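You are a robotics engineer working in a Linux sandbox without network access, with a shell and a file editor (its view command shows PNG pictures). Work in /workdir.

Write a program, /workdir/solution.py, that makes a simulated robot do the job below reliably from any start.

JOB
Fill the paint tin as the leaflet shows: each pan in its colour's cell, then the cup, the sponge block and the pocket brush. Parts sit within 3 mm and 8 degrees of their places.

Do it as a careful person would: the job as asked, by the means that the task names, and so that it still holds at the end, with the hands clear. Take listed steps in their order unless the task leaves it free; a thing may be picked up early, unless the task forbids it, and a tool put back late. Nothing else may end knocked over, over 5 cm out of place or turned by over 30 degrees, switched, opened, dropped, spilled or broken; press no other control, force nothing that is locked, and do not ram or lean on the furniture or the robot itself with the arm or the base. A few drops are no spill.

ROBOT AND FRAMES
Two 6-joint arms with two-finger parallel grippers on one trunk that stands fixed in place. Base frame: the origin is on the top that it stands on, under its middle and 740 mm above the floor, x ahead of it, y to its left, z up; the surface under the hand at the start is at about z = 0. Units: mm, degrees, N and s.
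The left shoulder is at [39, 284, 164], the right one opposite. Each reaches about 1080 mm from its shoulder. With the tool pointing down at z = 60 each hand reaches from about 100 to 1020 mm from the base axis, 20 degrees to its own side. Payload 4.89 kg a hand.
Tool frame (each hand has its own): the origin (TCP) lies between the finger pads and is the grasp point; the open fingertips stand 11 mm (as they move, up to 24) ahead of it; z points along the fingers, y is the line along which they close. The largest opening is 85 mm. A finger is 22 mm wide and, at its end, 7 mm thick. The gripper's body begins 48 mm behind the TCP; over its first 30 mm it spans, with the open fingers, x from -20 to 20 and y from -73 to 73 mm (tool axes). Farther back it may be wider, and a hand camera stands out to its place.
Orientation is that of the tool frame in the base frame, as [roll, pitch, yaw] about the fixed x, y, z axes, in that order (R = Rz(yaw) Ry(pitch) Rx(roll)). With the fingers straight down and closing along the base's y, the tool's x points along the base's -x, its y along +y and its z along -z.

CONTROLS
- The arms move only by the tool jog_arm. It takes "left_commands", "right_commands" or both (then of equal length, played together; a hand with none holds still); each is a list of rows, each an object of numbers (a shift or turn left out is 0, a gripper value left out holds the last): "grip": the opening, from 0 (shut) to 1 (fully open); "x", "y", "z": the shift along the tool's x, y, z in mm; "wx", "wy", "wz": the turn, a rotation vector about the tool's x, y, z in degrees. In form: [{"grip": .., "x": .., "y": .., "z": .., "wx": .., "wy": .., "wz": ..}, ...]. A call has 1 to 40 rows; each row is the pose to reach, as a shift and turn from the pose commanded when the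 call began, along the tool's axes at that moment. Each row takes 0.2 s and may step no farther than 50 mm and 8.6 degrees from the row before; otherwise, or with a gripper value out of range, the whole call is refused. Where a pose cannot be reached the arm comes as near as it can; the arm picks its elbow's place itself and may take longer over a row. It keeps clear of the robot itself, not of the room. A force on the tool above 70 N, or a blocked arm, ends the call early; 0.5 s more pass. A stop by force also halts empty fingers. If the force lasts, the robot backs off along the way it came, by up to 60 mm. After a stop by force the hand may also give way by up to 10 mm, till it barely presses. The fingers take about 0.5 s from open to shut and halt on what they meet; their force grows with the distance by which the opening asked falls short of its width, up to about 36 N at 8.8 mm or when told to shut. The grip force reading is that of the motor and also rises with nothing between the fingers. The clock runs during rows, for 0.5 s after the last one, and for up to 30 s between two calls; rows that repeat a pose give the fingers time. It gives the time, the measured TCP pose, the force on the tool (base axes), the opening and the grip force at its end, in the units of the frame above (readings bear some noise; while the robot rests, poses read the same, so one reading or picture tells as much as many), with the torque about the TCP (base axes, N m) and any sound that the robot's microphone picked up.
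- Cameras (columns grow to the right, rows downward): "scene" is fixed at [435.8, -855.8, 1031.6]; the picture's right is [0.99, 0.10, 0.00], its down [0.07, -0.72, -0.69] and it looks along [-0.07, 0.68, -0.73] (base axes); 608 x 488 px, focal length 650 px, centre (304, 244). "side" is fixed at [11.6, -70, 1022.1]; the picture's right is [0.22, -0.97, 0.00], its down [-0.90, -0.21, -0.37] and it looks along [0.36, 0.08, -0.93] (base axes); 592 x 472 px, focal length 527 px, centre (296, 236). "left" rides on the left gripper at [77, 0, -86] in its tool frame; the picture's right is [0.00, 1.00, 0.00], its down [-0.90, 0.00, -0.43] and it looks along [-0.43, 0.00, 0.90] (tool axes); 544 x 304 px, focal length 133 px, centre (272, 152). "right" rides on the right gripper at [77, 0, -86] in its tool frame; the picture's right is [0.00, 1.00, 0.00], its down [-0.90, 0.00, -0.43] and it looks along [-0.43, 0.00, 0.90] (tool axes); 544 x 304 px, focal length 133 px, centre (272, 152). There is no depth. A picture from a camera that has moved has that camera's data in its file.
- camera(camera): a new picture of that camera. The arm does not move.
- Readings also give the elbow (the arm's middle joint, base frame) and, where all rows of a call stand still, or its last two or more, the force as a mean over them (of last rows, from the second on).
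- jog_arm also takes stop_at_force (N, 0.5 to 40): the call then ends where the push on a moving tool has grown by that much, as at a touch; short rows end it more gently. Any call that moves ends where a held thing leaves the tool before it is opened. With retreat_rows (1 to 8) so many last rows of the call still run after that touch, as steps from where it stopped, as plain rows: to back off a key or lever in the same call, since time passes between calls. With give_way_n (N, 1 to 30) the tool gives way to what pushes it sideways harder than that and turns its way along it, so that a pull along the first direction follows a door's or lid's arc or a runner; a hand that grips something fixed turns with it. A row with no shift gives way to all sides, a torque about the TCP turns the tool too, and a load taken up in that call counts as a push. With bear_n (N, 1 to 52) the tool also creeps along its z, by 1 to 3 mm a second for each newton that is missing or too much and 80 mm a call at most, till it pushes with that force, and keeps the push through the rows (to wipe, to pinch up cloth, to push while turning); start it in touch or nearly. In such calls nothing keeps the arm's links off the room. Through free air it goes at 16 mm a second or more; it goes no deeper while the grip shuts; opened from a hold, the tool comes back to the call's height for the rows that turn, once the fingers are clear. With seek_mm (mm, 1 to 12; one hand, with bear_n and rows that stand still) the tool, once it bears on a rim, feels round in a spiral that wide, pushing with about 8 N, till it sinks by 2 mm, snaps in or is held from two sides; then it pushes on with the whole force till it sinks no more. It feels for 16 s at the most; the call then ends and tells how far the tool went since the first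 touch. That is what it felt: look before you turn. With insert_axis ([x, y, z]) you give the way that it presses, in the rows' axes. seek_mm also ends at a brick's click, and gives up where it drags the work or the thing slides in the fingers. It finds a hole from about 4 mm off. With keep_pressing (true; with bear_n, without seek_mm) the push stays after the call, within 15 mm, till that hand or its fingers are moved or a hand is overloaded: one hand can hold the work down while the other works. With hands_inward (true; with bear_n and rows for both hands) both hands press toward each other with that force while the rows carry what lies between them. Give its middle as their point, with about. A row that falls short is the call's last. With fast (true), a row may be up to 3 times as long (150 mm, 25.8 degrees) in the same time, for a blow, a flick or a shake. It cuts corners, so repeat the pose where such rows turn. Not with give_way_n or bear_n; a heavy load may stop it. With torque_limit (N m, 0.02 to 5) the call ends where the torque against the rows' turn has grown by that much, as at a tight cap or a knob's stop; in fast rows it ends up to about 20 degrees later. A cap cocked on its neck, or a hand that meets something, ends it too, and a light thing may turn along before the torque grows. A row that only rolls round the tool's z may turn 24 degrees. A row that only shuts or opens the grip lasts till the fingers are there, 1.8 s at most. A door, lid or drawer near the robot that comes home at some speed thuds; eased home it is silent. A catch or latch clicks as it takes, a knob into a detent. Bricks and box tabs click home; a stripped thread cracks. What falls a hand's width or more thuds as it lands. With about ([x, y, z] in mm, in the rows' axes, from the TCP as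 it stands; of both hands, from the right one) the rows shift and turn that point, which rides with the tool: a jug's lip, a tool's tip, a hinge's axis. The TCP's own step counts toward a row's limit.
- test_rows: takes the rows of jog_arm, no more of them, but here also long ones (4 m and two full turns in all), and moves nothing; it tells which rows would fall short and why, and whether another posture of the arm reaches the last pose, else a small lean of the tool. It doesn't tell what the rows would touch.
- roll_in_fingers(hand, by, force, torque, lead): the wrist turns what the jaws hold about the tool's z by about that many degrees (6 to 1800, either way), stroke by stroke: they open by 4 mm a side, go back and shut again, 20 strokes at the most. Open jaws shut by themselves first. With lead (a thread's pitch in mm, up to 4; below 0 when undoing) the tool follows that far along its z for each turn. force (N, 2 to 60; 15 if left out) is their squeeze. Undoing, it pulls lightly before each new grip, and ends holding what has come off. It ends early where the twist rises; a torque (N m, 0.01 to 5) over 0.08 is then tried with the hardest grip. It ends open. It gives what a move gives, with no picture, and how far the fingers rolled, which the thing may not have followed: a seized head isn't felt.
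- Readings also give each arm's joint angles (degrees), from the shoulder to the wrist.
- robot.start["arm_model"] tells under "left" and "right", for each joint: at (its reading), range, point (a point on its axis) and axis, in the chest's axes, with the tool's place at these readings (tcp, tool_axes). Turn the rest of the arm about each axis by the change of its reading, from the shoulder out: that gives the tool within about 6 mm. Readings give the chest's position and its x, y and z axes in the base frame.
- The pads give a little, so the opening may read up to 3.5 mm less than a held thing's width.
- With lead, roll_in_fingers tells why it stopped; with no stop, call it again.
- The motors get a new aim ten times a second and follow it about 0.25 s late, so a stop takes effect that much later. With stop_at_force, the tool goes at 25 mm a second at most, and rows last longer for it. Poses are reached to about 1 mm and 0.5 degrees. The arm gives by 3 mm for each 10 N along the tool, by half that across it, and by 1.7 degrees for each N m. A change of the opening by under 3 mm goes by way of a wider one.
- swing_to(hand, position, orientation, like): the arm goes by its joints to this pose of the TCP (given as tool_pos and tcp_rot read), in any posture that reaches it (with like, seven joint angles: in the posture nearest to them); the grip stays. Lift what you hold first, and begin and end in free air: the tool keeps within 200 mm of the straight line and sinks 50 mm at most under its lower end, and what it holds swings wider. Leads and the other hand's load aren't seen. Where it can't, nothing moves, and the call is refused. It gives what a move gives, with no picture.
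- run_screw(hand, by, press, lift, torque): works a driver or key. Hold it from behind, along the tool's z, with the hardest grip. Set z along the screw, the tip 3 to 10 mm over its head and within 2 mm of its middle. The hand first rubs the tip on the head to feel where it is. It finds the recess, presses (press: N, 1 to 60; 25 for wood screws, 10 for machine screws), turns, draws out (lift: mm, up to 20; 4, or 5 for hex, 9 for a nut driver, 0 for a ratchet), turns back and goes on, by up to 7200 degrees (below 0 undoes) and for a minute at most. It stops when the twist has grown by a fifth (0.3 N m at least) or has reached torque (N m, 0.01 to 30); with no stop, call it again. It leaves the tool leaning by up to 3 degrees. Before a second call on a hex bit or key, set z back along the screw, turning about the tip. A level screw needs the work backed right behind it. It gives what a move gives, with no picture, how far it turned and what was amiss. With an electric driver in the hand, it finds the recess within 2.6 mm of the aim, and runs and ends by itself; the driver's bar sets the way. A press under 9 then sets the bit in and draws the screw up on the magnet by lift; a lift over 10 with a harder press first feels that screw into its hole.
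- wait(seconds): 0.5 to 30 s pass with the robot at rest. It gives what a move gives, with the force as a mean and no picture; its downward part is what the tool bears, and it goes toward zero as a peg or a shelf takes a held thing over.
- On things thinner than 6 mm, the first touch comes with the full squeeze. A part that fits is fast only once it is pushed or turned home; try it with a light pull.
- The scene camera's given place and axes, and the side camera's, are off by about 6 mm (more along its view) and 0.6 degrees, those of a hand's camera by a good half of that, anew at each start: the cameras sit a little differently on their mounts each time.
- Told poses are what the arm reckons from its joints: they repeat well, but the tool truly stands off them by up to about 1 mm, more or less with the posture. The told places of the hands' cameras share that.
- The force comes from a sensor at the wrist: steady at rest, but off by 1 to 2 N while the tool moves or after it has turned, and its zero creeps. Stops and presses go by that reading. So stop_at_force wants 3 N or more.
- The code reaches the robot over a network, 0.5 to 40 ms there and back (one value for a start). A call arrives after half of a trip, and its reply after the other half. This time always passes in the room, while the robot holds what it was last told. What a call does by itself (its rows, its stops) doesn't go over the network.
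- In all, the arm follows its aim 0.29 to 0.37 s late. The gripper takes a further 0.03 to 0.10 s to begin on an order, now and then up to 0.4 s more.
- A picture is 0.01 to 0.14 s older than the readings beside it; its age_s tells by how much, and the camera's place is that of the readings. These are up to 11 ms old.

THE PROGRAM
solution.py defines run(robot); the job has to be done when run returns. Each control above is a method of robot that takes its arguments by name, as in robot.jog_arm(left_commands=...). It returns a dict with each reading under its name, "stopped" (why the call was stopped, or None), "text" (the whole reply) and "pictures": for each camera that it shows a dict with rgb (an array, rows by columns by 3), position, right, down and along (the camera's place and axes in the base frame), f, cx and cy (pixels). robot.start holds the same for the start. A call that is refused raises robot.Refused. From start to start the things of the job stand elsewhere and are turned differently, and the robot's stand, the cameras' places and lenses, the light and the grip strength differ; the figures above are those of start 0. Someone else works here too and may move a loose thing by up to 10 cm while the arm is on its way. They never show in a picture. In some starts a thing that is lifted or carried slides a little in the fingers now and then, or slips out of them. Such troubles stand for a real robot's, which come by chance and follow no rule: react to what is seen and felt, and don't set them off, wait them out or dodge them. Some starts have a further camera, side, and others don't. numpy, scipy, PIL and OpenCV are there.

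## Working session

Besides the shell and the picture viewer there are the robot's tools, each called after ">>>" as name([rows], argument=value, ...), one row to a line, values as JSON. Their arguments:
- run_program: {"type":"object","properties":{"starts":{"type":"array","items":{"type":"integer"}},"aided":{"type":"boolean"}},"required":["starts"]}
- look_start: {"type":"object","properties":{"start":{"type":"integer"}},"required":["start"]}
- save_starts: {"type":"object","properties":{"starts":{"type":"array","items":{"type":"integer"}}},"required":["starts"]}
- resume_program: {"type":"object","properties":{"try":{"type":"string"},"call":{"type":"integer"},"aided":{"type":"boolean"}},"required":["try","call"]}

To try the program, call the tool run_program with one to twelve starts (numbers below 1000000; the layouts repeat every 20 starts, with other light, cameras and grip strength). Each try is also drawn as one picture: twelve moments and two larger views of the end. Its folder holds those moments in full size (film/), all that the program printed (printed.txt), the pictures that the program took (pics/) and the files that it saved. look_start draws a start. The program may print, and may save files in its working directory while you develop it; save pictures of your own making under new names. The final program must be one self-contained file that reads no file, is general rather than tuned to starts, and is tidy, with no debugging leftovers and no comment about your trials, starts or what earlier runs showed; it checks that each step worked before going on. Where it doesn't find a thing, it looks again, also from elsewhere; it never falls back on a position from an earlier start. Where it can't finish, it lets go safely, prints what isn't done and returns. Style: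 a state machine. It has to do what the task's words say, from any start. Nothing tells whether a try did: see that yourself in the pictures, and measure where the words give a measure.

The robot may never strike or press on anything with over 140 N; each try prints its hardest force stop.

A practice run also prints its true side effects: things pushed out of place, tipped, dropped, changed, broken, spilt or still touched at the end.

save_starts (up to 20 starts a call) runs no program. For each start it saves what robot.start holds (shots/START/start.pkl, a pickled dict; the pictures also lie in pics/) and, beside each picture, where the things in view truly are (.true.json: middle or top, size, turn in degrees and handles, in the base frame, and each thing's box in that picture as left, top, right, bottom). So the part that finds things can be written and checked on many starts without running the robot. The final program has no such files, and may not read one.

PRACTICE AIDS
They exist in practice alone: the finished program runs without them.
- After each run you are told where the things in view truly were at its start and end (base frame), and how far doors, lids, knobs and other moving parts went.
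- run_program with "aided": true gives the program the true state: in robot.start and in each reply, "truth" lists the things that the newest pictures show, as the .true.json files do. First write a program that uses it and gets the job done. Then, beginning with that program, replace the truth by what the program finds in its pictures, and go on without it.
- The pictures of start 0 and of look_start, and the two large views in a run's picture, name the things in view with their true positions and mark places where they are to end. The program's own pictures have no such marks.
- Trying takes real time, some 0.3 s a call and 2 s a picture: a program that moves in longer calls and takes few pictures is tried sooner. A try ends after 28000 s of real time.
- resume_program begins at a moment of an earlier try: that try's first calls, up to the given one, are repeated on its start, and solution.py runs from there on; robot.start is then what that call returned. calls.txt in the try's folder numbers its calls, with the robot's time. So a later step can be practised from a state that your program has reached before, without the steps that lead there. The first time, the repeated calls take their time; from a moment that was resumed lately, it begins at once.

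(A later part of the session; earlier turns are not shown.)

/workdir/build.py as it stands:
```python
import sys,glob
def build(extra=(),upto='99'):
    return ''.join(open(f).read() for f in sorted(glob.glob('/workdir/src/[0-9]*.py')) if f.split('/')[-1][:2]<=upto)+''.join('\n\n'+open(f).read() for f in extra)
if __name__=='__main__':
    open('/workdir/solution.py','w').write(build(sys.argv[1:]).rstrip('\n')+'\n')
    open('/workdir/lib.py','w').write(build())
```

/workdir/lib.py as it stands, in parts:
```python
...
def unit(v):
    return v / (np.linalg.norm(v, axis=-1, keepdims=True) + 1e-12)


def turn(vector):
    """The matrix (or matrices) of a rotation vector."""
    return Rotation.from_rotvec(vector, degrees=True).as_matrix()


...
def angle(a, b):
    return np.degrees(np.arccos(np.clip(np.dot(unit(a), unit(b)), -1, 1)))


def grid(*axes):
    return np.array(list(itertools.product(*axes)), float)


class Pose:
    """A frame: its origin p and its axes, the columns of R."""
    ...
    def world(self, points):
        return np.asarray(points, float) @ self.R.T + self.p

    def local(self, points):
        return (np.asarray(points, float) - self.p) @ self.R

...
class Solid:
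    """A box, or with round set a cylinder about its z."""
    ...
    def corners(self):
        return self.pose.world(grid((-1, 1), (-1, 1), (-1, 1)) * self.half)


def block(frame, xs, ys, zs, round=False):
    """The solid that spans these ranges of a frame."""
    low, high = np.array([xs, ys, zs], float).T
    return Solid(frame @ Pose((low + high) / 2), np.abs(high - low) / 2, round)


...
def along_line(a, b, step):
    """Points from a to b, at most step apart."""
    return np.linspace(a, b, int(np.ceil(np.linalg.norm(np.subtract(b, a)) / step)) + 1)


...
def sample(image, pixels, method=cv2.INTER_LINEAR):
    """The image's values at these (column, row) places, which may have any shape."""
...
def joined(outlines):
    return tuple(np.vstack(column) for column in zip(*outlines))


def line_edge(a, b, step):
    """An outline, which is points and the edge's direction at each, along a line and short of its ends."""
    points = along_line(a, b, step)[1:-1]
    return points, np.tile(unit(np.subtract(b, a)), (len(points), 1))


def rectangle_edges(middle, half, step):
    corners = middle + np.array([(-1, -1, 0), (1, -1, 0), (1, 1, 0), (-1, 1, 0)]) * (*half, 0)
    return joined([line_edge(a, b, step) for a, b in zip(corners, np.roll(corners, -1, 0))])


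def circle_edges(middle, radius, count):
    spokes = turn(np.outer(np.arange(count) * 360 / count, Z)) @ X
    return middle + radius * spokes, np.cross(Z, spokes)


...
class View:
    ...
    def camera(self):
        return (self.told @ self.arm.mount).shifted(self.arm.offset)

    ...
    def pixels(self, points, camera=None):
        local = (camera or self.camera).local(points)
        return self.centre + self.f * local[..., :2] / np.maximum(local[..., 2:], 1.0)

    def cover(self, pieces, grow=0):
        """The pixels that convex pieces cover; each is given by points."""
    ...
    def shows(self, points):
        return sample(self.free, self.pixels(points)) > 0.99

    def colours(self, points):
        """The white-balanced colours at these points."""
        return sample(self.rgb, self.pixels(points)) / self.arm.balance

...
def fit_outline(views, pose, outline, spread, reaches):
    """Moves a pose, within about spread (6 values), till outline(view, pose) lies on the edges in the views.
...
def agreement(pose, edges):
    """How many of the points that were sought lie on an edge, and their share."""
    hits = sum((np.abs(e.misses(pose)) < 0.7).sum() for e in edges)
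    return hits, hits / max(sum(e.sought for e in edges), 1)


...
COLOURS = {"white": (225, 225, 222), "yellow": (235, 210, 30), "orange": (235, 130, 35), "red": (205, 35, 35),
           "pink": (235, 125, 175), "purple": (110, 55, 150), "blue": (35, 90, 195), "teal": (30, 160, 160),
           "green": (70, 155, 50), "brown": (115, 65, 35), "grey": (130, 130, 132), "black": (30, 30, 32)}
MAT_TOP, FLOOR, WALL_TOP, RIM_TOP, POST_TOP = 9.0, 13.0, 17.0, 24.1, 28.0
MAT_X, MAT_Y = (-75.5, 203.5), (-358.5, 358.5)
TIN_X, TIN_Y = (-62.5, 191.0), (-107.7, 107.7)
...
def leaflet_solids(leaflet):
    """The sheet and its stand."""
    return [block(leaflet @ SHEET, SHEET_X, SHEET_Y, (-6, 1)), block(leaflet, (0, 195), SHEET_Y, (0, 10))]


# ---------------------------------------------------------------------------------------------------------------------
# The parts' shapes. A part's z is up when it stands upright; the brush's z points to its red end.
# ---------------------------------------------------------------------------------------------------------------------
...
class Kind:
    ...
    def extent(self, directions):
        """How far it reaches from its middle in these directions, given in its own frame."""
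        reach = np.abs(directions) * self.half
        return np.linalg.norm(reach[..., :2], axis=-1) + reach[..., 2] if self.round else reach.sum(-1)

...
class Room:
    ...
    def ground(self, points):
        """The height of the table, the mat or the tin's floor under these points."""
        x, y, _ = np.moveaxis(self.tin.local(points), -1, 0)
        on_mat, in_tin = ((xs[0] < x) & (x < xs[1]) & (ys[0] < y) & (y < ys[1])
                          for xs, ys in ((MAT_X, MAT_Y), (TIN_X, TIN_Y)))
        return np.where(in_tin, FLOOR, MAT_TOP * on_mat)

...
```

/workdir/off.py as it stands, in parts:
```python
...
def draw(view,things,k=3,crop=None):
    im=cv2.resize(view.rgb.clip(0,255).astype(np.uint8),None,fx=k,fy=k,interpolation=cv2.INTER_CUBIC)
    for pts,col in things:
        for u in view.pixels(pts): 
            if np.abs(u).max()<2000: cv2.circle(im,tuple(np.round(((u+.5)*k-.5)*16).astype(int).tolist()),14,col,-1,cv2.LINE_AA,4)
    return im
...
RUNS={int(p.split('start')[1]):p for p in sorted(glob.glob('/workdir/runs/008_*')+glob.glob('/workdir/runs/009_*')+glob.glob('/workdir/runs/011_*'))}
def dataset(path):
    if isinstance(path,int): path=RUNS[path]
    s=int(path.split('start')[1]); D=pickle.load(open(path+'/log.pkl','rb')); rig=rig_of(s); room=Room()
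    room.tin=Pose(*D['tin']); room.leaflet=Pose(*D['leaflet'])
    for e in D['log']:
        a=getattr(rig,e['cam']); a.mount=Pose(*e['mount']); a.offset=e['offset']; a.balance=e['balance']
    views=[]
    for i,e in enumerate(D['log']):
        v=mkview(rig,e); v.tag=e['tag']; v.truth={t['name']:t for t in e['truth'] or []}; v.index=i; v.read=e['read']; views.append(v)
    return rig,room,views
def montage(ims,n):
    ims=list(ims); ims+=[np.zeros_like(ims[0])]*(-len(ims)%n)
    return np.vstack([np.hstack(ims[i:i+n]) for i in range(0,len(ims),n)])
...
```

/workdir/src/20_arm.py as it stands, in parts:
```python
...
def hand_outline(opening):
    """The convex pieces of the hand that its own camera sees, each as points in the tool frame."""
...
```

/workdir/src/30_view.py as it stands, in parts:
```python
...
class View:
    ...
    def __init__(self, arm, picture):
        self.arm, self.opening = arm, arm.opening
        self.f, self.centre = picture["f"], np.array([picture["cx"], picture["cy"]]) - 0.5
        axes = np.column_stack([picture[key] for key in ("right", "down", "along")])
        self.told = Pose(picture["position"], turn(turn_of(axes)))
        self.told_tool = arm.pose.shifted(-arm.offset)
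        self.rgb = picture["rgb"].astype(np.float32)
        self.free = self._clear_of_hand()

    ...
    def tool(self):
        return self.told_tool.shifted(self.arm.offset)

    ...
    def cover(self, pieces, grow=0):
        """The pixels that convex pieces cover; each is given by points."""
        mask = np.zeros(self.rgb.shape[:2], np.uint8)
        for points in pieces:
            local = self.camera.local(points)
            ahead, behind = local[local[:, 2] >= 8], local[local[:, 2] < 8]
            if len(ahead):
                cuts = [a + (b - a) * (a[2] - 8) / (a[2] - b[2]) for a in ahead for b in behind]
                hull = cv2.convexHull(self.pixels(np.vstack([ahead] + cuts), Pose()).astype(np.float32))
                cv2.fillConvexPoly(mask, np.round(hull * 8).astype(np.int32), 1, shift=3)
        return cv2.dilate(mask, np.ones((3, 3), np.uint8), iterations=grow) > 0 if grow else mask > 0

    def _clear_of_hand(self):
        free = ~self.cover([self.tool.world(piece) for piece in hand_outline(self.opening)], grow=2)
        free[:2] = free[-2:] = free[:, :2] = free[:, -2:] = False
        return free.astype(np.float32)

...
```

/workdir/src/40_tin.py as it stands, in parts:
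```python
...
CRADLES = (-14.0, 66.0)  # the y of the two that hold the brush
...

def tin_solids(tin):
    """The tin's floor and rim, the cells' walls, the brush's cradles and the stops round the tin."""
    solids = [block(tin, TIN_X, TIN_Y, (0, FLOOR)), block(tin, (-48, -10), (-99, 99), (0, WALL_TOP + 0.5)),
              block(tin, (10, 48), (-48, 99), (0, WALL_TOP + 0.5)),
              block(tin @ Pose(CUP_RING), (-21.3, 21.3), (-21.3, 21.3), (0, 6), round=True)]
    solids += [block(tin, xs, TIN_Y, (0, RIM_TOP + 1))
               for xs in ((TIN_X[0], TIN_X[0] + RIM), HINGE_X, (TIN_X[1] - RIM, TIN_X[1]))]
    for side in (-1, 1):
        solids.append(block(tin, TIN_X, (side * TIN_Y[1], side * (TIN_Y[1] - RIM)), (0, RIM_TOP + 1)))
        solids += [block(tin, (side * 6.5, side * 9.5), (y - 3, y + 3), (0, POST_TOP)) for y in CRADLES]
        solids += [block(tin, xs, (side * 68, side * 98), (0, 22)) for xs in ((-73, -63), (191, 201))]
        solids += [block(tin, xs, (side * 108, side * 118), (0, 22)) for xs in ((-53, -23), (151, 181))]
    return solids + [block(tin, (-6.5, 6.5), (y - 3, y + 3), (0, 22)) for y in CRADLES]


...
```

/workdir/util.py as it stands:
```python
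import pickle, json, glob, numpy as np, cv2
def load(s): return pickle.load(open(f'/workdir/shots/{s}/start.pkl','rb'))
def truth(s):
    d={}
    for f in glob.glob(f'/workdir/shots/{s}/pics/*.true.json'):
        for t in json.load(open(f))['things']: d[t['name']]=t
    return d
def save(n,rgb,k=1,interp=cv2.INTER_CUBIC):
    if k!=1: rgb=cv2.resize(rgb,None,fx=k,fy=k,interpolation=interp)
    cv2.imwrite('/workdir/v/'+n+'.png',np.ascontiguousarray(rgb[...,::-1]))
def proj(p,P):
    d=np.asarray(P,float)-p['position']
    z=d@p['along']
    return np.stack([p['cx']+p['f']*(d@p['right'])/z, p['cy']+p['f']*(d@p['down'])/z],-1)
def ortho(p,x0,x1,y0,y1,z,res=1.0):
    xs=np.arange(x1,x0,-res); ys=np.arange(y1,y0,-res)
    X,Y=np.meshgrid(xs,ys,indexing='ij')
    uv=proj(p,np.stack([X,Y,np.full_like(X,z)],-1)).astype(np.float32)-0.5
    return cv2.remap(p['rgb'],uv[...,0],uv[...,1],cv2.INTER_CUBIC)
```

```bash
cd /workdir && python3 - <<'EOF'
s=open('off.py').read()
s=s.replace("    views=[]\n","""    if path in RUNS.values():
        C=pickle.load(open('/workdir/cal.pkl','rb')); room.tin=Pose(*C[s])
        for a in rig.arms: c=C[s,a.side]; a.mount=Pose(c[0],c[1]); a.offset=c[2]; a.balance=c[3]; a.palette=c[4]
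    views=[]
""")
open('off.py','w').write(s)
EOF
cat > t7.py <<'EOF'
from off import *
rows=[]
def crop(v,c,r=24,k=4):
    u=v.pixels(np.array(c,float)); 
    im=cv2.getRectSubPix(v.rgb/v.arm.balance,(2*r,2*r),tuple(u.tolist()))
    l=np.log(im+8); a=l[...,0]-l[...,1]; b=l[...,1]-l[...,2]
    ch=np.stack([128+a*300,128+b*200,128+0*a],-1)
    return np.vstack([cv2.resize(x.clip(0,255).astype(np.uint8),None,fx=k,fy=k,interpolation=cv2.INTER_NEAREST) for x in (im,ch)])
ims=[]
for s,name in ((0,'white paint pan'),(4,'white paint pan'),(13,'white paint pan'),(8,'pink paint pan'),(14,'white paint pan'),(7,'purple paint pan'),(10,'sponge block'),(0,'brown paint pan')):
    rig,room,views=dataset(s)
    vs=[v for v in views if v.tag=='close:'+name]
    for v in vs: ims.append(crop(v,v.truth[name]['centre']))
save('a',montage(ims,8))
EOF
python3 t7.py
```

```text
(no output)
```

View /workdir/v/a.png

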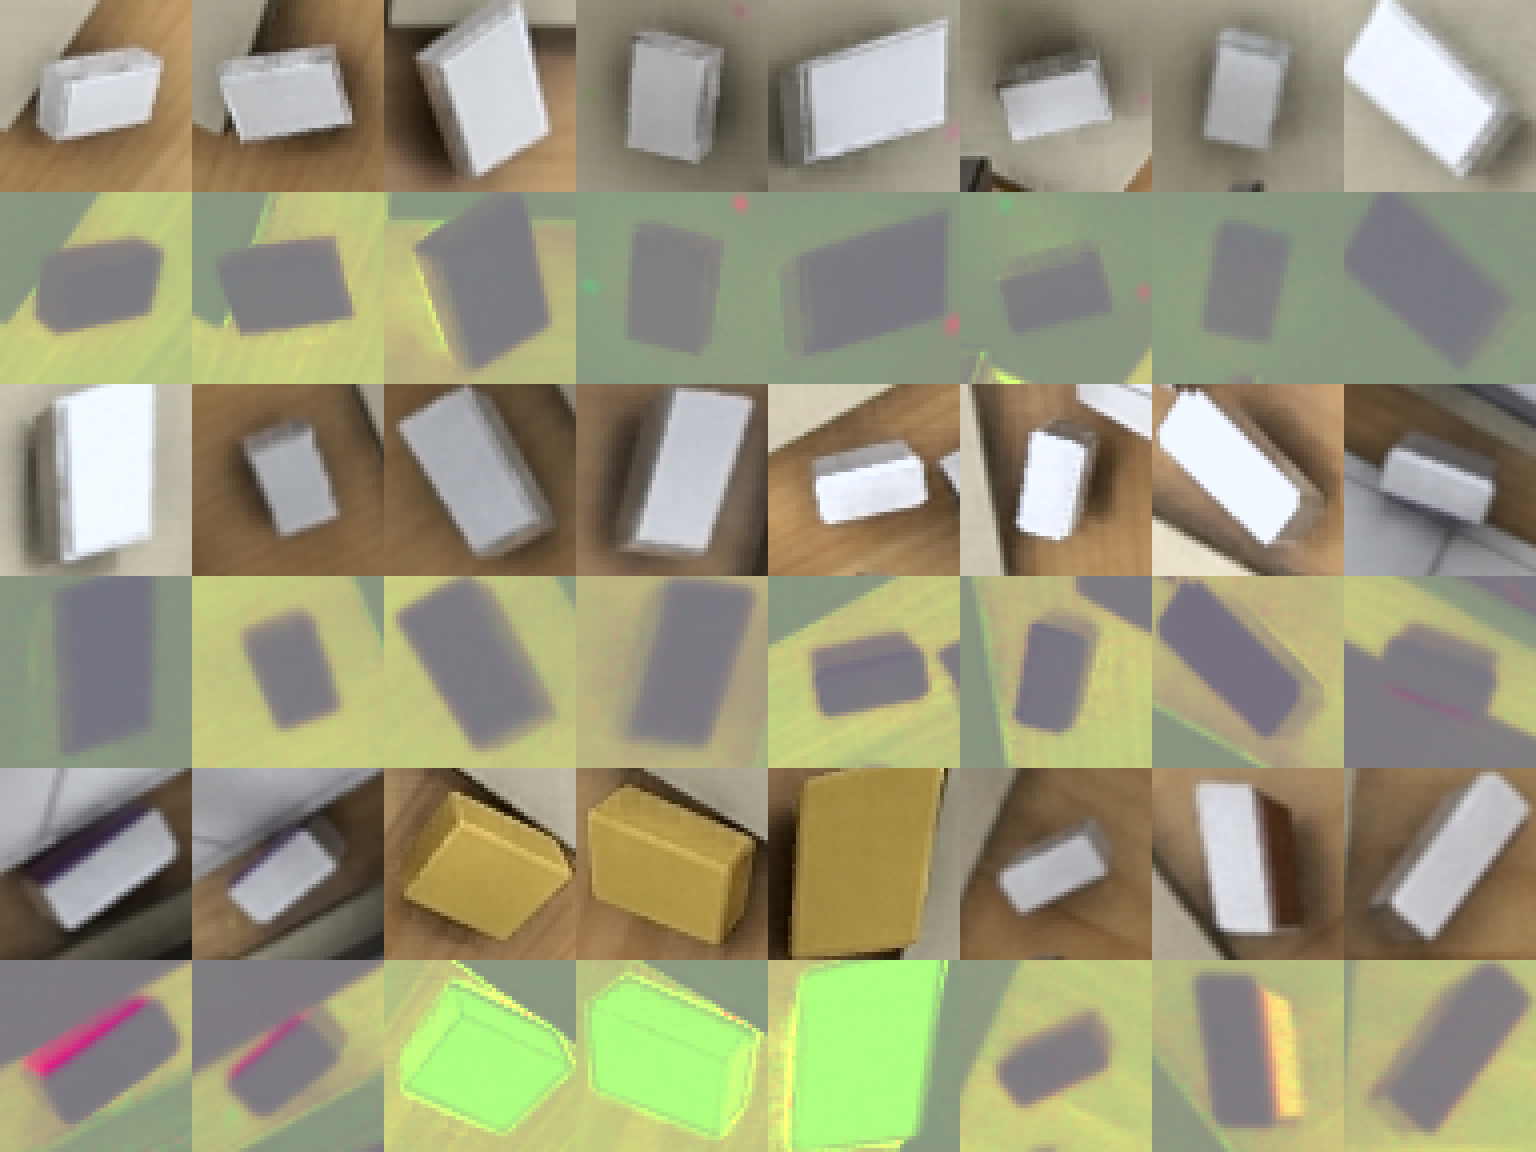

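```bash
cd /workdir && cat > t8.py <<'EOF'
from off import *
S=500; canv=np.full((2*S,2*S,3),255,np.uint8)
def chroma(c): l=np.log(c+8); return np.stack([l[...,0]-l[...,1],l[...,1]-l[...,2]],-1)
def put(ch,col,r=1,pane=0):
    for a,b in np.atleast_2d(ch):
        if pane==0: cv2.circle(canv,(int(450+a*300),int(600-b*300)),r,col,-1)
rng=np.random.default_rng(0); stats=[]; P=[]
for s in RUNS:
    rig,room,views=dataset(s); T=truth(s); T.update({k:v for v_ in views[:1] for k,v in v_.truth.items()})
    C=np.array([t['centre'] for n,t in T.items()])
    for v in views:
        if v.tag!='survey': continue
        q=np.column_stack([rng.uniform(-110,300,600),rng.uniform(-470,470,600),np.zeros(600)]); w=room.tin.world(q); g=room.ground(w); w[:,2]=g
        ok=v.shows(w)&(np.linalg.norm(w[:,None,:2]-C[None,:,:2],axis=2).min(1)>35)&((np.abs(q[:,1])>270)|((q[:,0]<200)&(np.abs(q[:,1])>135)))&(np.linalg.norm((w-v.camera.p)[:,:2],axis=1)<260)&(np.hypot(q[:,0]-99,q[:,1]-309)>80)
        ch=chroma(v.colours(w))
        for k,col in((9,(120,140,60)),(0,(200,140,90))):
            m=ok&(g==k)
            if m.sum()>10: put(ch[m][:25],col); stats.append((k,*np.median(ch[m],0),*(np.percentile(np.abs(ch[m]-np.median(ch[m],0)),90,axis=0))))
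        for n,t in v.truth.items():
            if t.get('tilt',1)==0 and n!='leaflet' and ('pan' in n or 'sponge' in n):
                p=np.array([*t['centre'][:2],t['foot_top_z'][1]])
                if v.shows(p[None])[0] and np.linalg.norm((p-v.camera.p)[:2])<200: P.append((n.split()[0],v.colours(p[None])[0]))
for n,c in P: put(chroma(c),COLOURS.get(n,(180,150,0)) if n!='white' else (0,200,255),3)
cv2.line(canv,(450,0),(450,999),(0,0,0)); cv2.line(canv,(0,600),(999,600),(0,0,0))
save('a',canv); stats=np.array(stats)
for k in (9,0): m=stats[stats[:,0]==k]; print(k,np.percentile(m[:,1:],(2,50,98),axis=0).round(3))
for n in list(COLOURS)+['sponge']:
    c=np.array([c for m,c in P if m==n]); print(n,np.percentile(c,(5,50,95),axis=0).round().tolist(),(rig.right.palette[n]*200).round() if n in COLOURS else '')
EOF
python3 t8.py
```

```text
9 [[0.025 0.108 0.005 0.006]
 [0.036 0.118 0.01  0.014]
 [0.048 0.135 0.02  0.036]]
0 [[0.189 0.337 0.026 0.031]
 [0.215 0.368 0.052 0.07 ]
 [0.266 0.421 0.168 0.227]]
white [[181.0, 183.0, 184.0], [226.0, 231.0, 238.0], [244.0, 253.0, 272.0]] [185. 187. 189.]
yellow [[204.0, 183.0, 43.0], [225.0, 205.0, 59.0], [243.0, 237.0, 125.0]] [181. 165.  30.]
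orange [[186.0, 104.0, 45.0], [221.0, 125.0, 60.0], [244.0, 160.0, 99.0]] [191. 105.  37.]
red [[169.0, 39.0, 36.0], [209.0, 60.0, 60.0], [238.0, 119.0, 126.0]] [170.  31.  30.]
pink [[161.0, 75.0, 112.0], [225.0, 121.0, 183.0], [243.0, 158.0, 221.0]] [192.  91. 145.]
purple [[85.0, 54.0, 112.0], [117.0, 75.0, 156.0], [143.0, 122.0, 183.0]] [ 83.  47. 125.]
blue [[41.0, 76.0, 148.0], [66.0, 112.0, 204.0], [110.0, 156.0, 260.0]] [ 40.  92. 178.]
teal [[38.0, 136.0, 149.0], [56.0, 160.0, 175.0], [99.0, 198.0, 218.0]] [ 29. 145. 158.]
green [[64.0, 123.0, 51.0], [88.0, 160.0, 74.0], [129.0, 200.0, 133.0]] [ 65. 137.  55.]
brown [[97.0, 64.0, 46.0], [125.0, 84.0, 64.0], [157.0, 124.0, 113.0]] [104.  65.  43.]
grey [[114.0, 118.0, 128.0], [145.0, 150.0, 160.0], [175.0, 181.0, 194.0]] [122. 127. 137.]
black [[41.0, 40.0, 42.0], [54.0, 55.0, 61.0], [107.0, 109.0, 120.0]] [28. 31. 37.]
sponge [[180.0, 154.0, 76.0], [215.0, 187.0, 98.0], [240.0, 226.0, 126.0]] 
```

View /workdir/v/a.png

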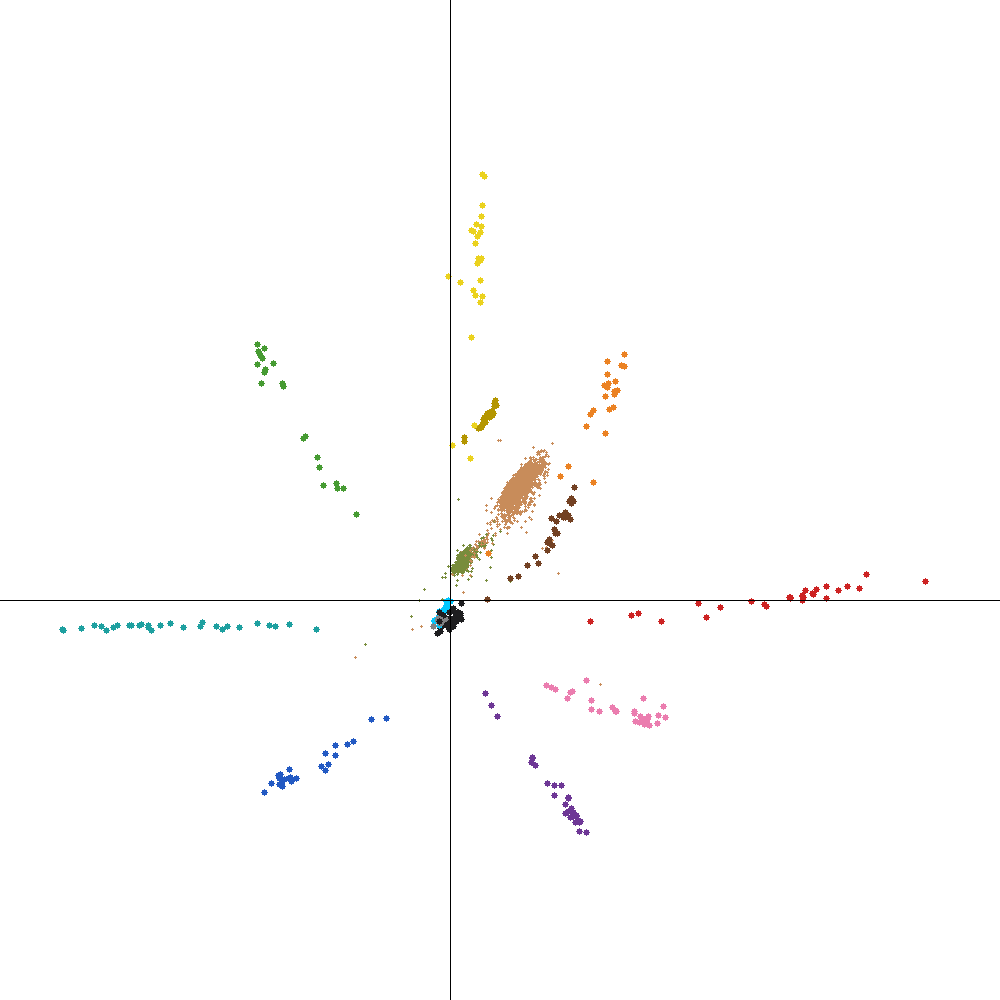

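```bash
cd /workdir && cat > src/50_shapes.py <<'EOF'
# ---------------------------------------------------------------------------------------------------------------------
# The parts' shapes. A part's z is up when it stands upright; the brush's z points to its red end.
# ---------------------------------------------------------------------------------------------------------------------

class Wire:
    """Points along a shape's edges. Each entry is an outline, the normals of the two faces that meet there, and
    whether the edge is a true one or only shows in the silhouette of a round side."""

    def __init__(self, entries):
        self.points, self.directions = joined([outline for outline, *_ in entries])
        self.normals = np.vstack([np.stack(np.broadcast_arrays(a, b, outline[0])[:2], 1)
                                  for outline, a, b, _ in entries])
        self.sharp = np.concatenate([np.full(len(outline[0]), sharp) for outline, *_, sharp in entries])

    def outline(self, view, pose):
        """The edges that a view shows, but for the inner one of a face that it sees edge on."""
        facing = (self.normals * unit(pose.local(view.camera.p) - self.points)[:, None]).sum(2)
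        least, most = facing.min(1), facing.max(1)
        shown = ((least < 0) & (most > 0)) | (self.sharp & (least > 0.15))
        return self.points[shown], self.directions[shown]


def box_edges(low, high, step):
    middle, half = np.add(high, low) / 2, np.subtract(high, low) / 2
    entries = []
    for (along, a, b), (i, j) in itertools.product(((X, Y, Z), (Y, Z, X), (Z, X, Y)), grid((-1, 1), (-1, 1))):
        ends = [middle + (end * along + i * a + j * b) * half for end in (-1, 1)]
        entries.append((line_edge(*ends, step), i * a, j * b, True))
    return entries


def cylinder_edges(radius, half_length, step):
    entries = []
    for end in (-1, 1):
        ring = circle_edges(end * half_length * Z, radius, int(2 * np.pi * radius / step) + 1)
        entries.append((ring, end * Z, unit(ring[0] * (1, 1, 0)), True))
    for around in np.arange(0, 360, 15):
        before, spoke, after = turn(np.outer(around + np.array([-7.5, 0, 7.5]), Z)) @ X
        entries.append((line_edge(radius * spoke - half_length * Z, radius * spoke + half_length * Z, step),
                        before, after, False))
    return entries


class Kind:
    """A box, or a cylinder about its z."""

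    def __init__(self, name, size, round=False, markings=()):
        self.name, self.half, self.round = name, np.array(size) / 2, round
        self.rough = Wire(self._edges(7.4))
        self.fine = Wire(self._edges(2.5) + [(outline, Z, Z, True) for outline in markings])
        if round:
            self.skin = np.vstack([circle_edges(z, self.half[0], 16)[0]
                                   for z in along_line(-self.half * Z, self.half * Z, 11)])
        else:
            points = grid(*[np.linspace(-1, 1, 4)] * 3)
            self.skin = points[np.abs(points).max(1) == 1] * self.half

    def _edges(self, step):
        return cylinder_edges(*self.half[1:], step) if self.round else box_edges(-self.half, self.half, step)

    def extent(self, directions):
        """How far it reaches from its middle in these directions, given in its own frame."""
        reach = np.abs(directions) * self.half
        return np.linalg.norm(reach[..., :2], axis=-1) + reach[..., 2] if self.round else reach.sum(-1)


PAN = Kind("pan", (19, 30, 15))
SPONGE = Kind("sponge block", (34, 26, 18))
CUP = Kind("cup", (34, 34, 22), round=True, markings=[circle_edges(11 * Z, 14, 30)])
BRUSH = Kind("brush", (12, 12, 120), round=True)
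CAKE = np.array([8.3, 13.8, 7.5])  # the far corner of the paint, which stands 1 mm proud of the pan's rim
FILLED_PAN = Wire(box_edges(-PAN.half, PAN.half - Z, 2.5) + [(rectangle_edges(CAKE * Z, CAKE[:2], 2.5), Z, Z, True)])


@dataclass(eq=False)
class Part:
    kind: Kind
    pose: Pose

    @property
    def solid(self):
        return Solid(self.pose, self.kind.half, self.kind.round)


EOF
cat > src/65_find.py <<'EOF'
# ---------------------------------------------------------------------------------------------------------------------
# Finding the parts
# ---------------------------------------------------------------------------------------------------------------------

def tint(colours):
    """The colours without their brightness, so that shadows drop out: log(red / green) and log(green / blue)."""
    logs = np.log(colours + np.float32(8))
    return logs[..., :2] - logs[..., 1:]


def from_segment(points, a, b):
    share = np.clip((points - a) @ (b - a) / ((b - a) @ (b - a) + 1e-9), 0, 1)
    return np.linalg.norm(points - a - share[..., None] * (b - a), axis=-1)


def evidence(view, room):
    """An image of four values: from -1 where the view shows mat or table to 1 where it shows something else
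    (0 where the ground is neither), and the log of red, green and blue. It is NaN behind the hand."""
    colours = view.rgb / view.arm.balance
    tints = tint(cv2.GaussianBlur(colours, (0, 0), 0.5))
    mat = [block(room.tin, MAT_X, MAT_Y, (0, MAT_TOP)).corners()]
    others = [block(room.tin, TIN_X, TIN_Y, (MAT_TOP, RIM_TOP))] + leaflet_solids(room.leaflet)
    known = ~view.cover([solid.corners() for solid in others], grow=1) & (view.free > 0)
    reach = view.cover([block(room.tin, (-130, 300), (-470, 470), (0, 0)).corners()])
    near_mat = view.cover(mat, grow=3)
    on_mat = cv2.erode(view.cover([mat[0][1::2]]).astype(np.uint8), np.ones((7, 7), np.uint8)) > 0

    def typical(where, usual):
        return np.median(tints[where], 0) if where.sum() > 1500 else np.array(usual, np.float32)

    mat_tint, wood_tint = typical(on_mat & known, (0.04, 0.12)), typical(reach & ~near_mat & known, (0.22, 0.37))
    unlike = np.where(on_mat, from_segment(tints, 0.9 * mat_tint, 1.25 * mat_tint) / 0.065,
                      np.where(near_mat, from_segment(tints, 0.9 * mat_tint, 1.5 * wood_tint) / 0.075,
                               from_segment(tints, 0.7 * wood_tint, 1.4 * wood_tint) / 0.09))
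    image = np.dstack([np.clip(2 * unlike - 2, -1, 1) * known, np.log(colours + 20)]).astype(np.float32)
    image[view.free == 0] = np.nan
    return image


def silhouette_merit(views, kind, places, axes):
    """For many poses at once: how well the shape's silhouette parts a thing from its ground in the views."""
    wire = kind.rough
    outward = 1.8 * unit(wire.normals.sum(1))
    merit = np.zeros(len(places))
    for view in views:
        eyes = np.einsum("nij,ni->nj", axes, view.camera.p - places)
        facing = np.einsum("mkj,nj->nmk", wire.normals, eyes) > (wire.normals * wire.points[:, None]).sum(2)
        pose, point = np.nonzero(facing[..., 0] != facing[..., 1])
        inside, outside = (sample(view.evidence, view.pixels(
            places[pose] + np.einsum("nij,nj->ni", axes[pose], wire.points[point] + side * outward[point])))
            for side in (-1, 1))
        contrast = np.minimum(np.abs(inside - outside)[:, 1:].max(1) / 0.35, 1)
        gain = np.nan_to_num(0.35 * (inside[:, 0] - outside[:, 0]) + 0.3 * contrast)
        merit += np.bincount(pose, gain, len(places)) / np.bincount(pose, minlength=len(places))
    return merit / len(views)


def resting_axes(kind):
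    """Ways in which a part can lie, each also leaning."""
    faces = [turn(90 * Y)] if kind is BRUSH else [np.eye(3), turn(90 * Y)] + [turn(90 * X)] * (not kind.round)
    leans = [np.zeros(3)] + [25 * axis for axis in (X, -X, Y, -Y) if kind is not BRUSH]
    yaws = np.arange(0, 180, 5 if kind is BRUSH else 15)
    return np.array([turn(yaw * Z) @ turn(lean) @ face for face, lean, yaw in itertools.product(faces, leans, yaws)])


def shape_guesses(views, room, kind, spot, count=3):
    """The best few poses for a shape near a spot, by climbing from many starts."""
    axes = resting_axes(kind)
    places = spot + grid((-4, 0, 4), (-4, 0, 4), (0,))
    axes, places = np.repeat(axes, len(places), 0), np.tile(places, (len(axes), 1))
    places[:, 2] = spot[2] + kind.extent(axes[:, 2])
    merit = silhouette_merit(views, kind, places, axes)
    by_axes = merit.reshape(-1, 9)
    starts = np.argsort(-by_axes.max(1))[:14]
    starts = 9 * starts + by_axes[starts].argmax(1)
    places, axes = places[starts], axes[starts]
    random = np.random.default_rng(0)
    for size in (2.4, 1.8, 1.3, 1, 0.7):
        steps = random.normal(size=(36, 6)) * size * np.r_[1, 1, 1, [55 / kind.half.max()] * 3]
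        steps[0] = 0
        tried = (places[:, None] + steps[:, :3]).reshape(-1, 3), (turn(steps[:, 3:]) @ axes[:, None]).reshape(-1, 3, 3)
        merit = silhouette_merit(views, kind, *tried).reshape(len(places), -1)
        best = merit.argmax(1) + len(steps) * np.arange(len(places))
        places, axes = tried[0][best], tried[1][best]
    return [Pose(places[i], axes[i]) for i in np.argsort(-merit.max(1))[:count]]


def fit_shape(views, kind, pose, wire=None):
    """Lays a shape's edges on the views' edges. Returns the merit (up to 1) and the pose."""
    pose, edges = fit_outline(views, pose, (wire or kind.fine).outline, (3, 3, 3, 10, 10, 10), (2.5, 2, 1.5, 1.2, 1.2))
    merit = silhouette_merit(views, kind, pose.p[None], pose.R[None])[0]
    return (merit + agreement(pose, edges)[1]) / 2, pose


def best_views(views, point, count):
    """The nearest views that show a point, from places well apart."""
    around = point + grid((-12, 12), (-12, 12), (0,))
    chosen = []
    for view in sorted(views, key=lambda view: np.linalg.norm(view.camera.p - point)):
        sight = view.camera.p - point
        if angle(sight, Z) < 58 and view.shows(around).all() and all(angle(sight, v.camera.p - point) > 10
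                                                                      for v in chosen):
            chosen.append(view)
    return chosen[:count]


def spots(views, room, middle, half):
    """Places within a rectangle where the views agree that something stands on the ground, the clearest first."""
    xs, ys = (np.arange(-h - 30, h + 30, 2.0) for h in half)
    points = middle * (1, 1, 0) + np.stack([*np.meshgrid(xs, ys, indexing="ij"), np.zeros((len(xs), len(ys)))], -1)
    points[..., 2] = room.ground(points)
    total, weight = np.zeros((2, *points.shape[:2]))
    for view in views:
        seen = np.nan_to_num(sample(view.evidence, view.pixels(points + 13 * Z))[..., 0])
        steep = unit(view.camera.p - points)[..., 2]
        total += seen * steep ** 4 * (steep > 0.5)
        weight += np.abs(seen) * steep ** 4 * (steep > 0.5)
    filled = (total / (weight + 0.15)).astype(np.float32)
    blob = cv2.GaussianBlur(filled, (0, 0), 3) - cv2.GaussianBlur(filled, (0, 0), 11)
    peaks = (blob == cv2.dilate(blob, np.ones((11, 11), np.uint8))) & (blob > 0.35)
    peaks[:15] = peaks[-15:] = peaks[:, :15] = peaks[:, -15:] = False
    return points[peaks][np.argsort(-blob[peaks])], blob[peaks][np.argsort(-blob[peaks])], filled


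EOF
python3 build.py && cat >> off.py <<'EOF'
def kind_of(n): return PAN if 'pan' in n else CUP if 'cup' in n else SPONGE if 'sponge' in n else BRUSH if 'brush' in n else None
def alltruth(views):
    T={}
    for v in views:
        for n,t in v.truth.items():
            if kind_of(n): T.setdefault(n,t)
    return T
EOF
cat > t9.py <<'EOF'
from off import *
ims=[]
for s in RUNS:
    rig,room,views=dataset(s); T=alltruth(views); sv=[v for v in views if v.tag=='survey']
    t0=time.time()
    for v in sv: v.evidence=evidence(v,room)
    t1=time.time()
    P,B,F=spots(sv,room,room.tin.world((95,0,0)),(230,520))
    C=np.array([t['centre'] for t in T.values()]); d=np.linalg.norm(P[:,None,:2]-C[None,:,:2],axis=2)
    print(s,round(t1-t0,2),round(time.time()-t1,2),'true',[(n.split()[0],int(d[:,i].min()),round(float(B[d[:,i].argmin()]),2)) for i,n in enumerate(T) if d[:,i].min()>5 or B[d[:,i].argmin()]<0.7],'false',B[d.min(1)>15].round(2))
    im=cv2.cvtColor(((F+1)*127).astype(np.uint8),cv2.COLOR_GRAY2RGB)
    for p in P-room.tin.world((95,0,0)): cv2.circle(im,(int((p[1]+550)/2),int((p[0]+260)/2)),2,(255,0,0),-1)
    ims.append(im)
save('a',montage(ims[:9],3))
EOF
python3 t9.py
```

```text
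0 0.32 0.17 true [('small', 5, 1.24), ('sponge', 5, 1.18), ('pocket', 34, 1.05)] false [1.16 1.05 0.58 0.55 0.51 0.48 0.38 0.37]
1 0.3 0.16 true [('pocket', 33, 1.03)] false [1.17 1.03 0.56 0.54 0.45 0.43 0.42 0.42 0.41 0.4 ]
10 0.31 0.14 true [('pocket', 33, 1.09)] false [1.15 1.09 0.53 0.52 0.39 0.39 0.37 0.36]
12 0.31 0.14 true [('pocket', 34, 1.0)] false [1.18 1.   0.67 0.63 0.59 0.56 0.43 0.42 0.38 0.38 0.36]
13 0.3 0.14 true [('pocket', 34, 1.1)] false [1.18 1.1  0.54 0.5  0.46 0.42 0.42 0.4  0.4  0.38 0.36]
14 0.3 0.14 true [('pocket', 35, 1.04)] false [1.18 1.04 0.62 0.6  0.59 0.56 0.52 0.46 0.46 0.43 0.42 0.38 0.37 0.36]
4 0.3 0.14 true [('pocket', 34, 1.06)] false [1.17 1.06 0.62 0.6  0.6  0.57 0.56 0.48 0.47 0.46 0.42 0.41 0.4 ]
5 0.31 0.14 true [('sponge', 6, 1.07), ('pocket', 34, 1.02)] false [1.18 1.02 0.59 0.48 0.42 0.4  0.39 0.39 0.37 0.37]
7 0.3 0.14 true [('purple', 7, 0.69), ('sponge', 6, 1.12), ('pocket', 34, 1.04)] false [1.14 1.04 0.67 0.58 0.57 0.51 0.48 0.45 0.41 0.37 0.37 0.36]
8 0.3 0.14 true [('pocket', 34, 0.97)] false [1.07 0.97 0.56 0.48 0.47 0.41 0.39 0.39 0.38]
```

View /workdir/v/a.png

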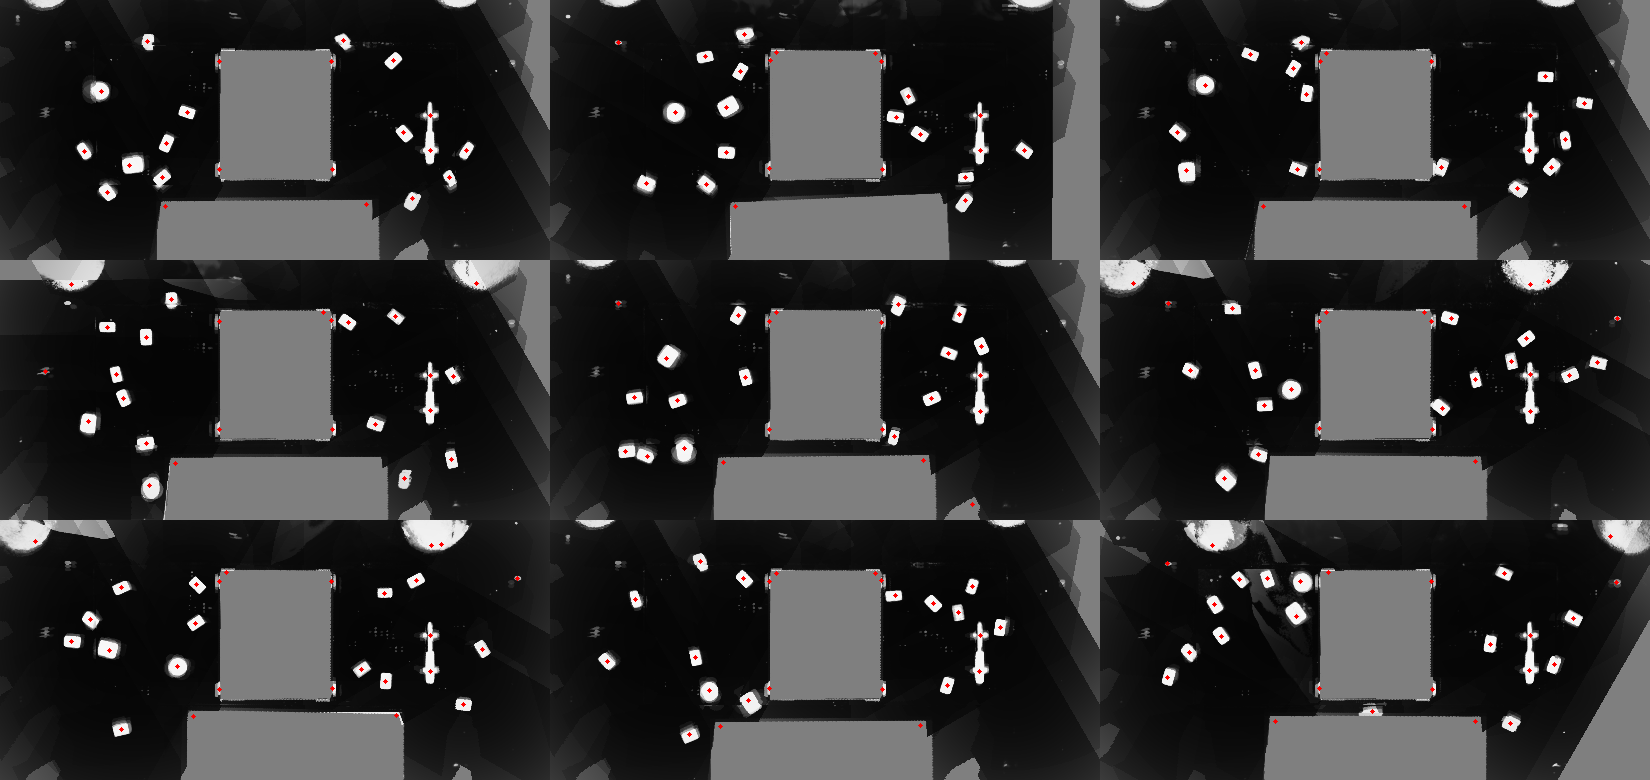

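```bash
cd /workdir && python3 - <<'EOF'
s=open('/workdir/src/65_find.py').read()
s=s.replace('''    others = [block(room.tin, TIN_X, TIN_Y, (MAT_TOP, RIM_TOP))] + leaflet_solids(room.leaflet)
''','''    others = [block(room.tin, TIN_X, TIN_Y, (MAT_TOP, RIM_TOP))] + tin_stops(room.tin) + room.rests
    others += leaflet_solids(room.leaflet)
''')
s=s.replace('''    blob = cv2.GaussianBlur(filled, (0, 0), 3) - cv2.GaussianBlur(filled, (0, 0), 11)
    peaks = (blob == cv2.dilate(blob, np.ones((11, 11), np.uint8))) & (blob > 0.35)''','''    filled = np.maximum(filled, 0)
    blob = cv2.GaussianBlur(filled, (0, 0), 3) - cv2.GaussianBlur(filled, (0, 0), 11)
    peaks = (blob == cv2.dilate(blob, np.ones((11, 11), np.uint8))) & (blob > 0.15)''')
open('/workdir/src/65_find.py','w').write(s)
s=open('/workdir/src/40_tin.py').read()
s=s.replace('''        solids += [block(tin, xs, (side * 68, side * 98), (0, 22)) for xs in ((-73, -63), (191, 201))]
        solids += [block(tin, xs, (side * 108, side * 118), (0, 22)) for xs in ((-53, -23), (151, 181))]
    return solids + [block(tin, (-6.5, 6.5), (y - 3, y + 3), (0, 22)) for y in CRADLES]
''','''    return solids + [block(tin, (-6.5, 6.5), (y - 3, y + 3), (0, 22)) for y in CRADLES] + tin_stops(tin)
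''').replace('''def tin_solids(tin):
    """The tin's floor and rim, the cells' walls, the brush's cradles and the stops round the tin."""''','''def tin_stops(tin):
    """The wooden blocks that keep the tin in its place."""
    spans = [((-72, -62), (73, 103)), ((191, 200), (73, 103)), ((-57, -27), (108, 117)), ((156, 186), (108, 117))]
    return [block(tin, xs, side * np.array(ys), (MAT_TOP, 21)) for xs, ys in spans for side in (-1, 1)]


def tin_solids(tin):
    """The tin's floor and rim, the cells' walls, the brush's cradles and the stops."""''')
open('/workdir/src/40_tin.py','w').write(s)
s=open('/workdir/src/30_view.py').read()
s=s.replace('''        free = ~self.cover([self.tool.world(piece) for piece in hand_outline(self.opening)], grow=2)
''','''        pieces = [self.tool.world(piece) for piece in hand_outline(self.opening)]
        ball = 68 * unit(np.delete(grid(*[(-1, 0, 1)] * 3), 13, 0))
        for arm in self.arm.rig.arms:
            posture = arm.posture(arm.pose)
            ends = [arm.base * (1, 1, 0), arm.base] + ([posture.stand[-1, :3]] if posture else [])
            pieces += [np.vstack([a + ball, b + ball]) for a, b in zip(ends, ends[1:])]
        free = ~self.cover(pieces, grow=2)
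''').replace("_clear_of_hand","_clear_of_robot")
s=s.replace('''                cuts = [a + (b - a) * (a[2] - 8) / (a[2] - b[2]) for a in ahead for b in behind]
                hull = cv2.convexHull(self.pixels(np.vstack([ahead] + cuts), Pose()).astype(np.float32))
''','''                links = behind - ahead[:, None]
                cuts = ahead[:, None] + links * (8 - ahead[:, None, 2:]) / links[..., 2:]
                hull = cv2.convexHull(self.pixels(np.vstack([ahead, *cuts]), Pose()).astype(np.float32))
''')
open('/workdir/src/30_view.py','w').write(s)
EOF
python3 build.py && cat >> off.py <<'EOF'
def pose_err(kind,pose,t):
    """position error, tilt, yaw error (flat parts only)"""
    d=pose.p-t['centre']; up=np.abs(pose.R[2]); 
    tilt=np.degrees(np.arccos(up[2])); tt=min(t['tilt'],180-t['tilt'])
    yaw=np.degrees(np.arctan2(pose.R[1,0],pose.R[0,0]))
    dy=(yaw-t['yaw']+90)%180-90 if tt<45 and not kind.round else 0
    return d,tilt-tt,dy
def drawpart(v,kind,pose,wire=None,r=30,k=5,extra=()):
    u=v.pixels(pose.p); x,y=np.round(u).astype(int)
    im=draw(v,[(pose.world((wire or kind.fine).outline(v,pose)[0]),(255,0,255))]+list(extra),k=k)
    im=cv2.copyMakeBorder(im,*[r*k]*4,cv2.BORDER_CONSTANT); x=np.clip(x,0,543); y=np.clip(y,0,303)
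    return im[y*k:(y+2*r)*k,x*k:(x+2*r)*k]
EOF
cat > t10.py <<'EOF'
from off import *
ims=[];E=[];bad=[]
for s in RUNS:
    rig,room,views=dataset(s); T=alltruth(views); sv=[v for v in views if v.tag=='survey']
    for v in sv: v.evidence=evidence(v,room)
    P,B,F=spots(sv,room,room.tin.world((95,0,0)),(230,520)); t0=time.time(); fal=[]
    for p,b in zip(P,B):
        vs=best_views(sv,p,4)
        n=min(T,key=lambda n:np.linalg.norm(p[:2]-T[n]['centre'][:2])); true=np.linalg.norm(p[:2]-T[n]['centre'][:2])<15
        if not vs: continue
        res={}
        for kind in (PAN,SPONGE,CUP):
            res[kind]=max((fit_shape(vs,kind,g) for g in shape_guesses(vs,room,kind,p)),key=lambda r:r[0])
        kind=max(res,key=lambda k:res[k][0])
        if not true: fal.append((round(float(b),2),round(float(res[kind][0]),2))); continue
        k=kind_of(n); m,pose=res[k]; d,dt,dy=pose_err(k,pose,T[n]); E.append((*d,dt,dy,m,b,m-max(res[o][0] for o in res if o is not k)))
        if kind is not k or np.abs(d).max()>2.5 or abs(dt)>8 or abs(dy)>5 or m<0.65:
            print(s,n,len(vs),[round(float(r[0]),2) for r in res.values()],d.round(1),round(dt),round(dy),T[n]['tilt']); ims+=[drawpart(v,k,pose,r=20) for v in (vs*4)[:4]]
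    print(s,'false',fal,round(time.time()-t0,1))
E=np.array(E); print(len(E),np.percentile(E,(0,5,50,95,100),axis=0).round(2))
save('a',montage(ims[:48],8))
EOF
python3 t10.py
```

```text
bash:  2257 Killed                     python3 t10.py
```

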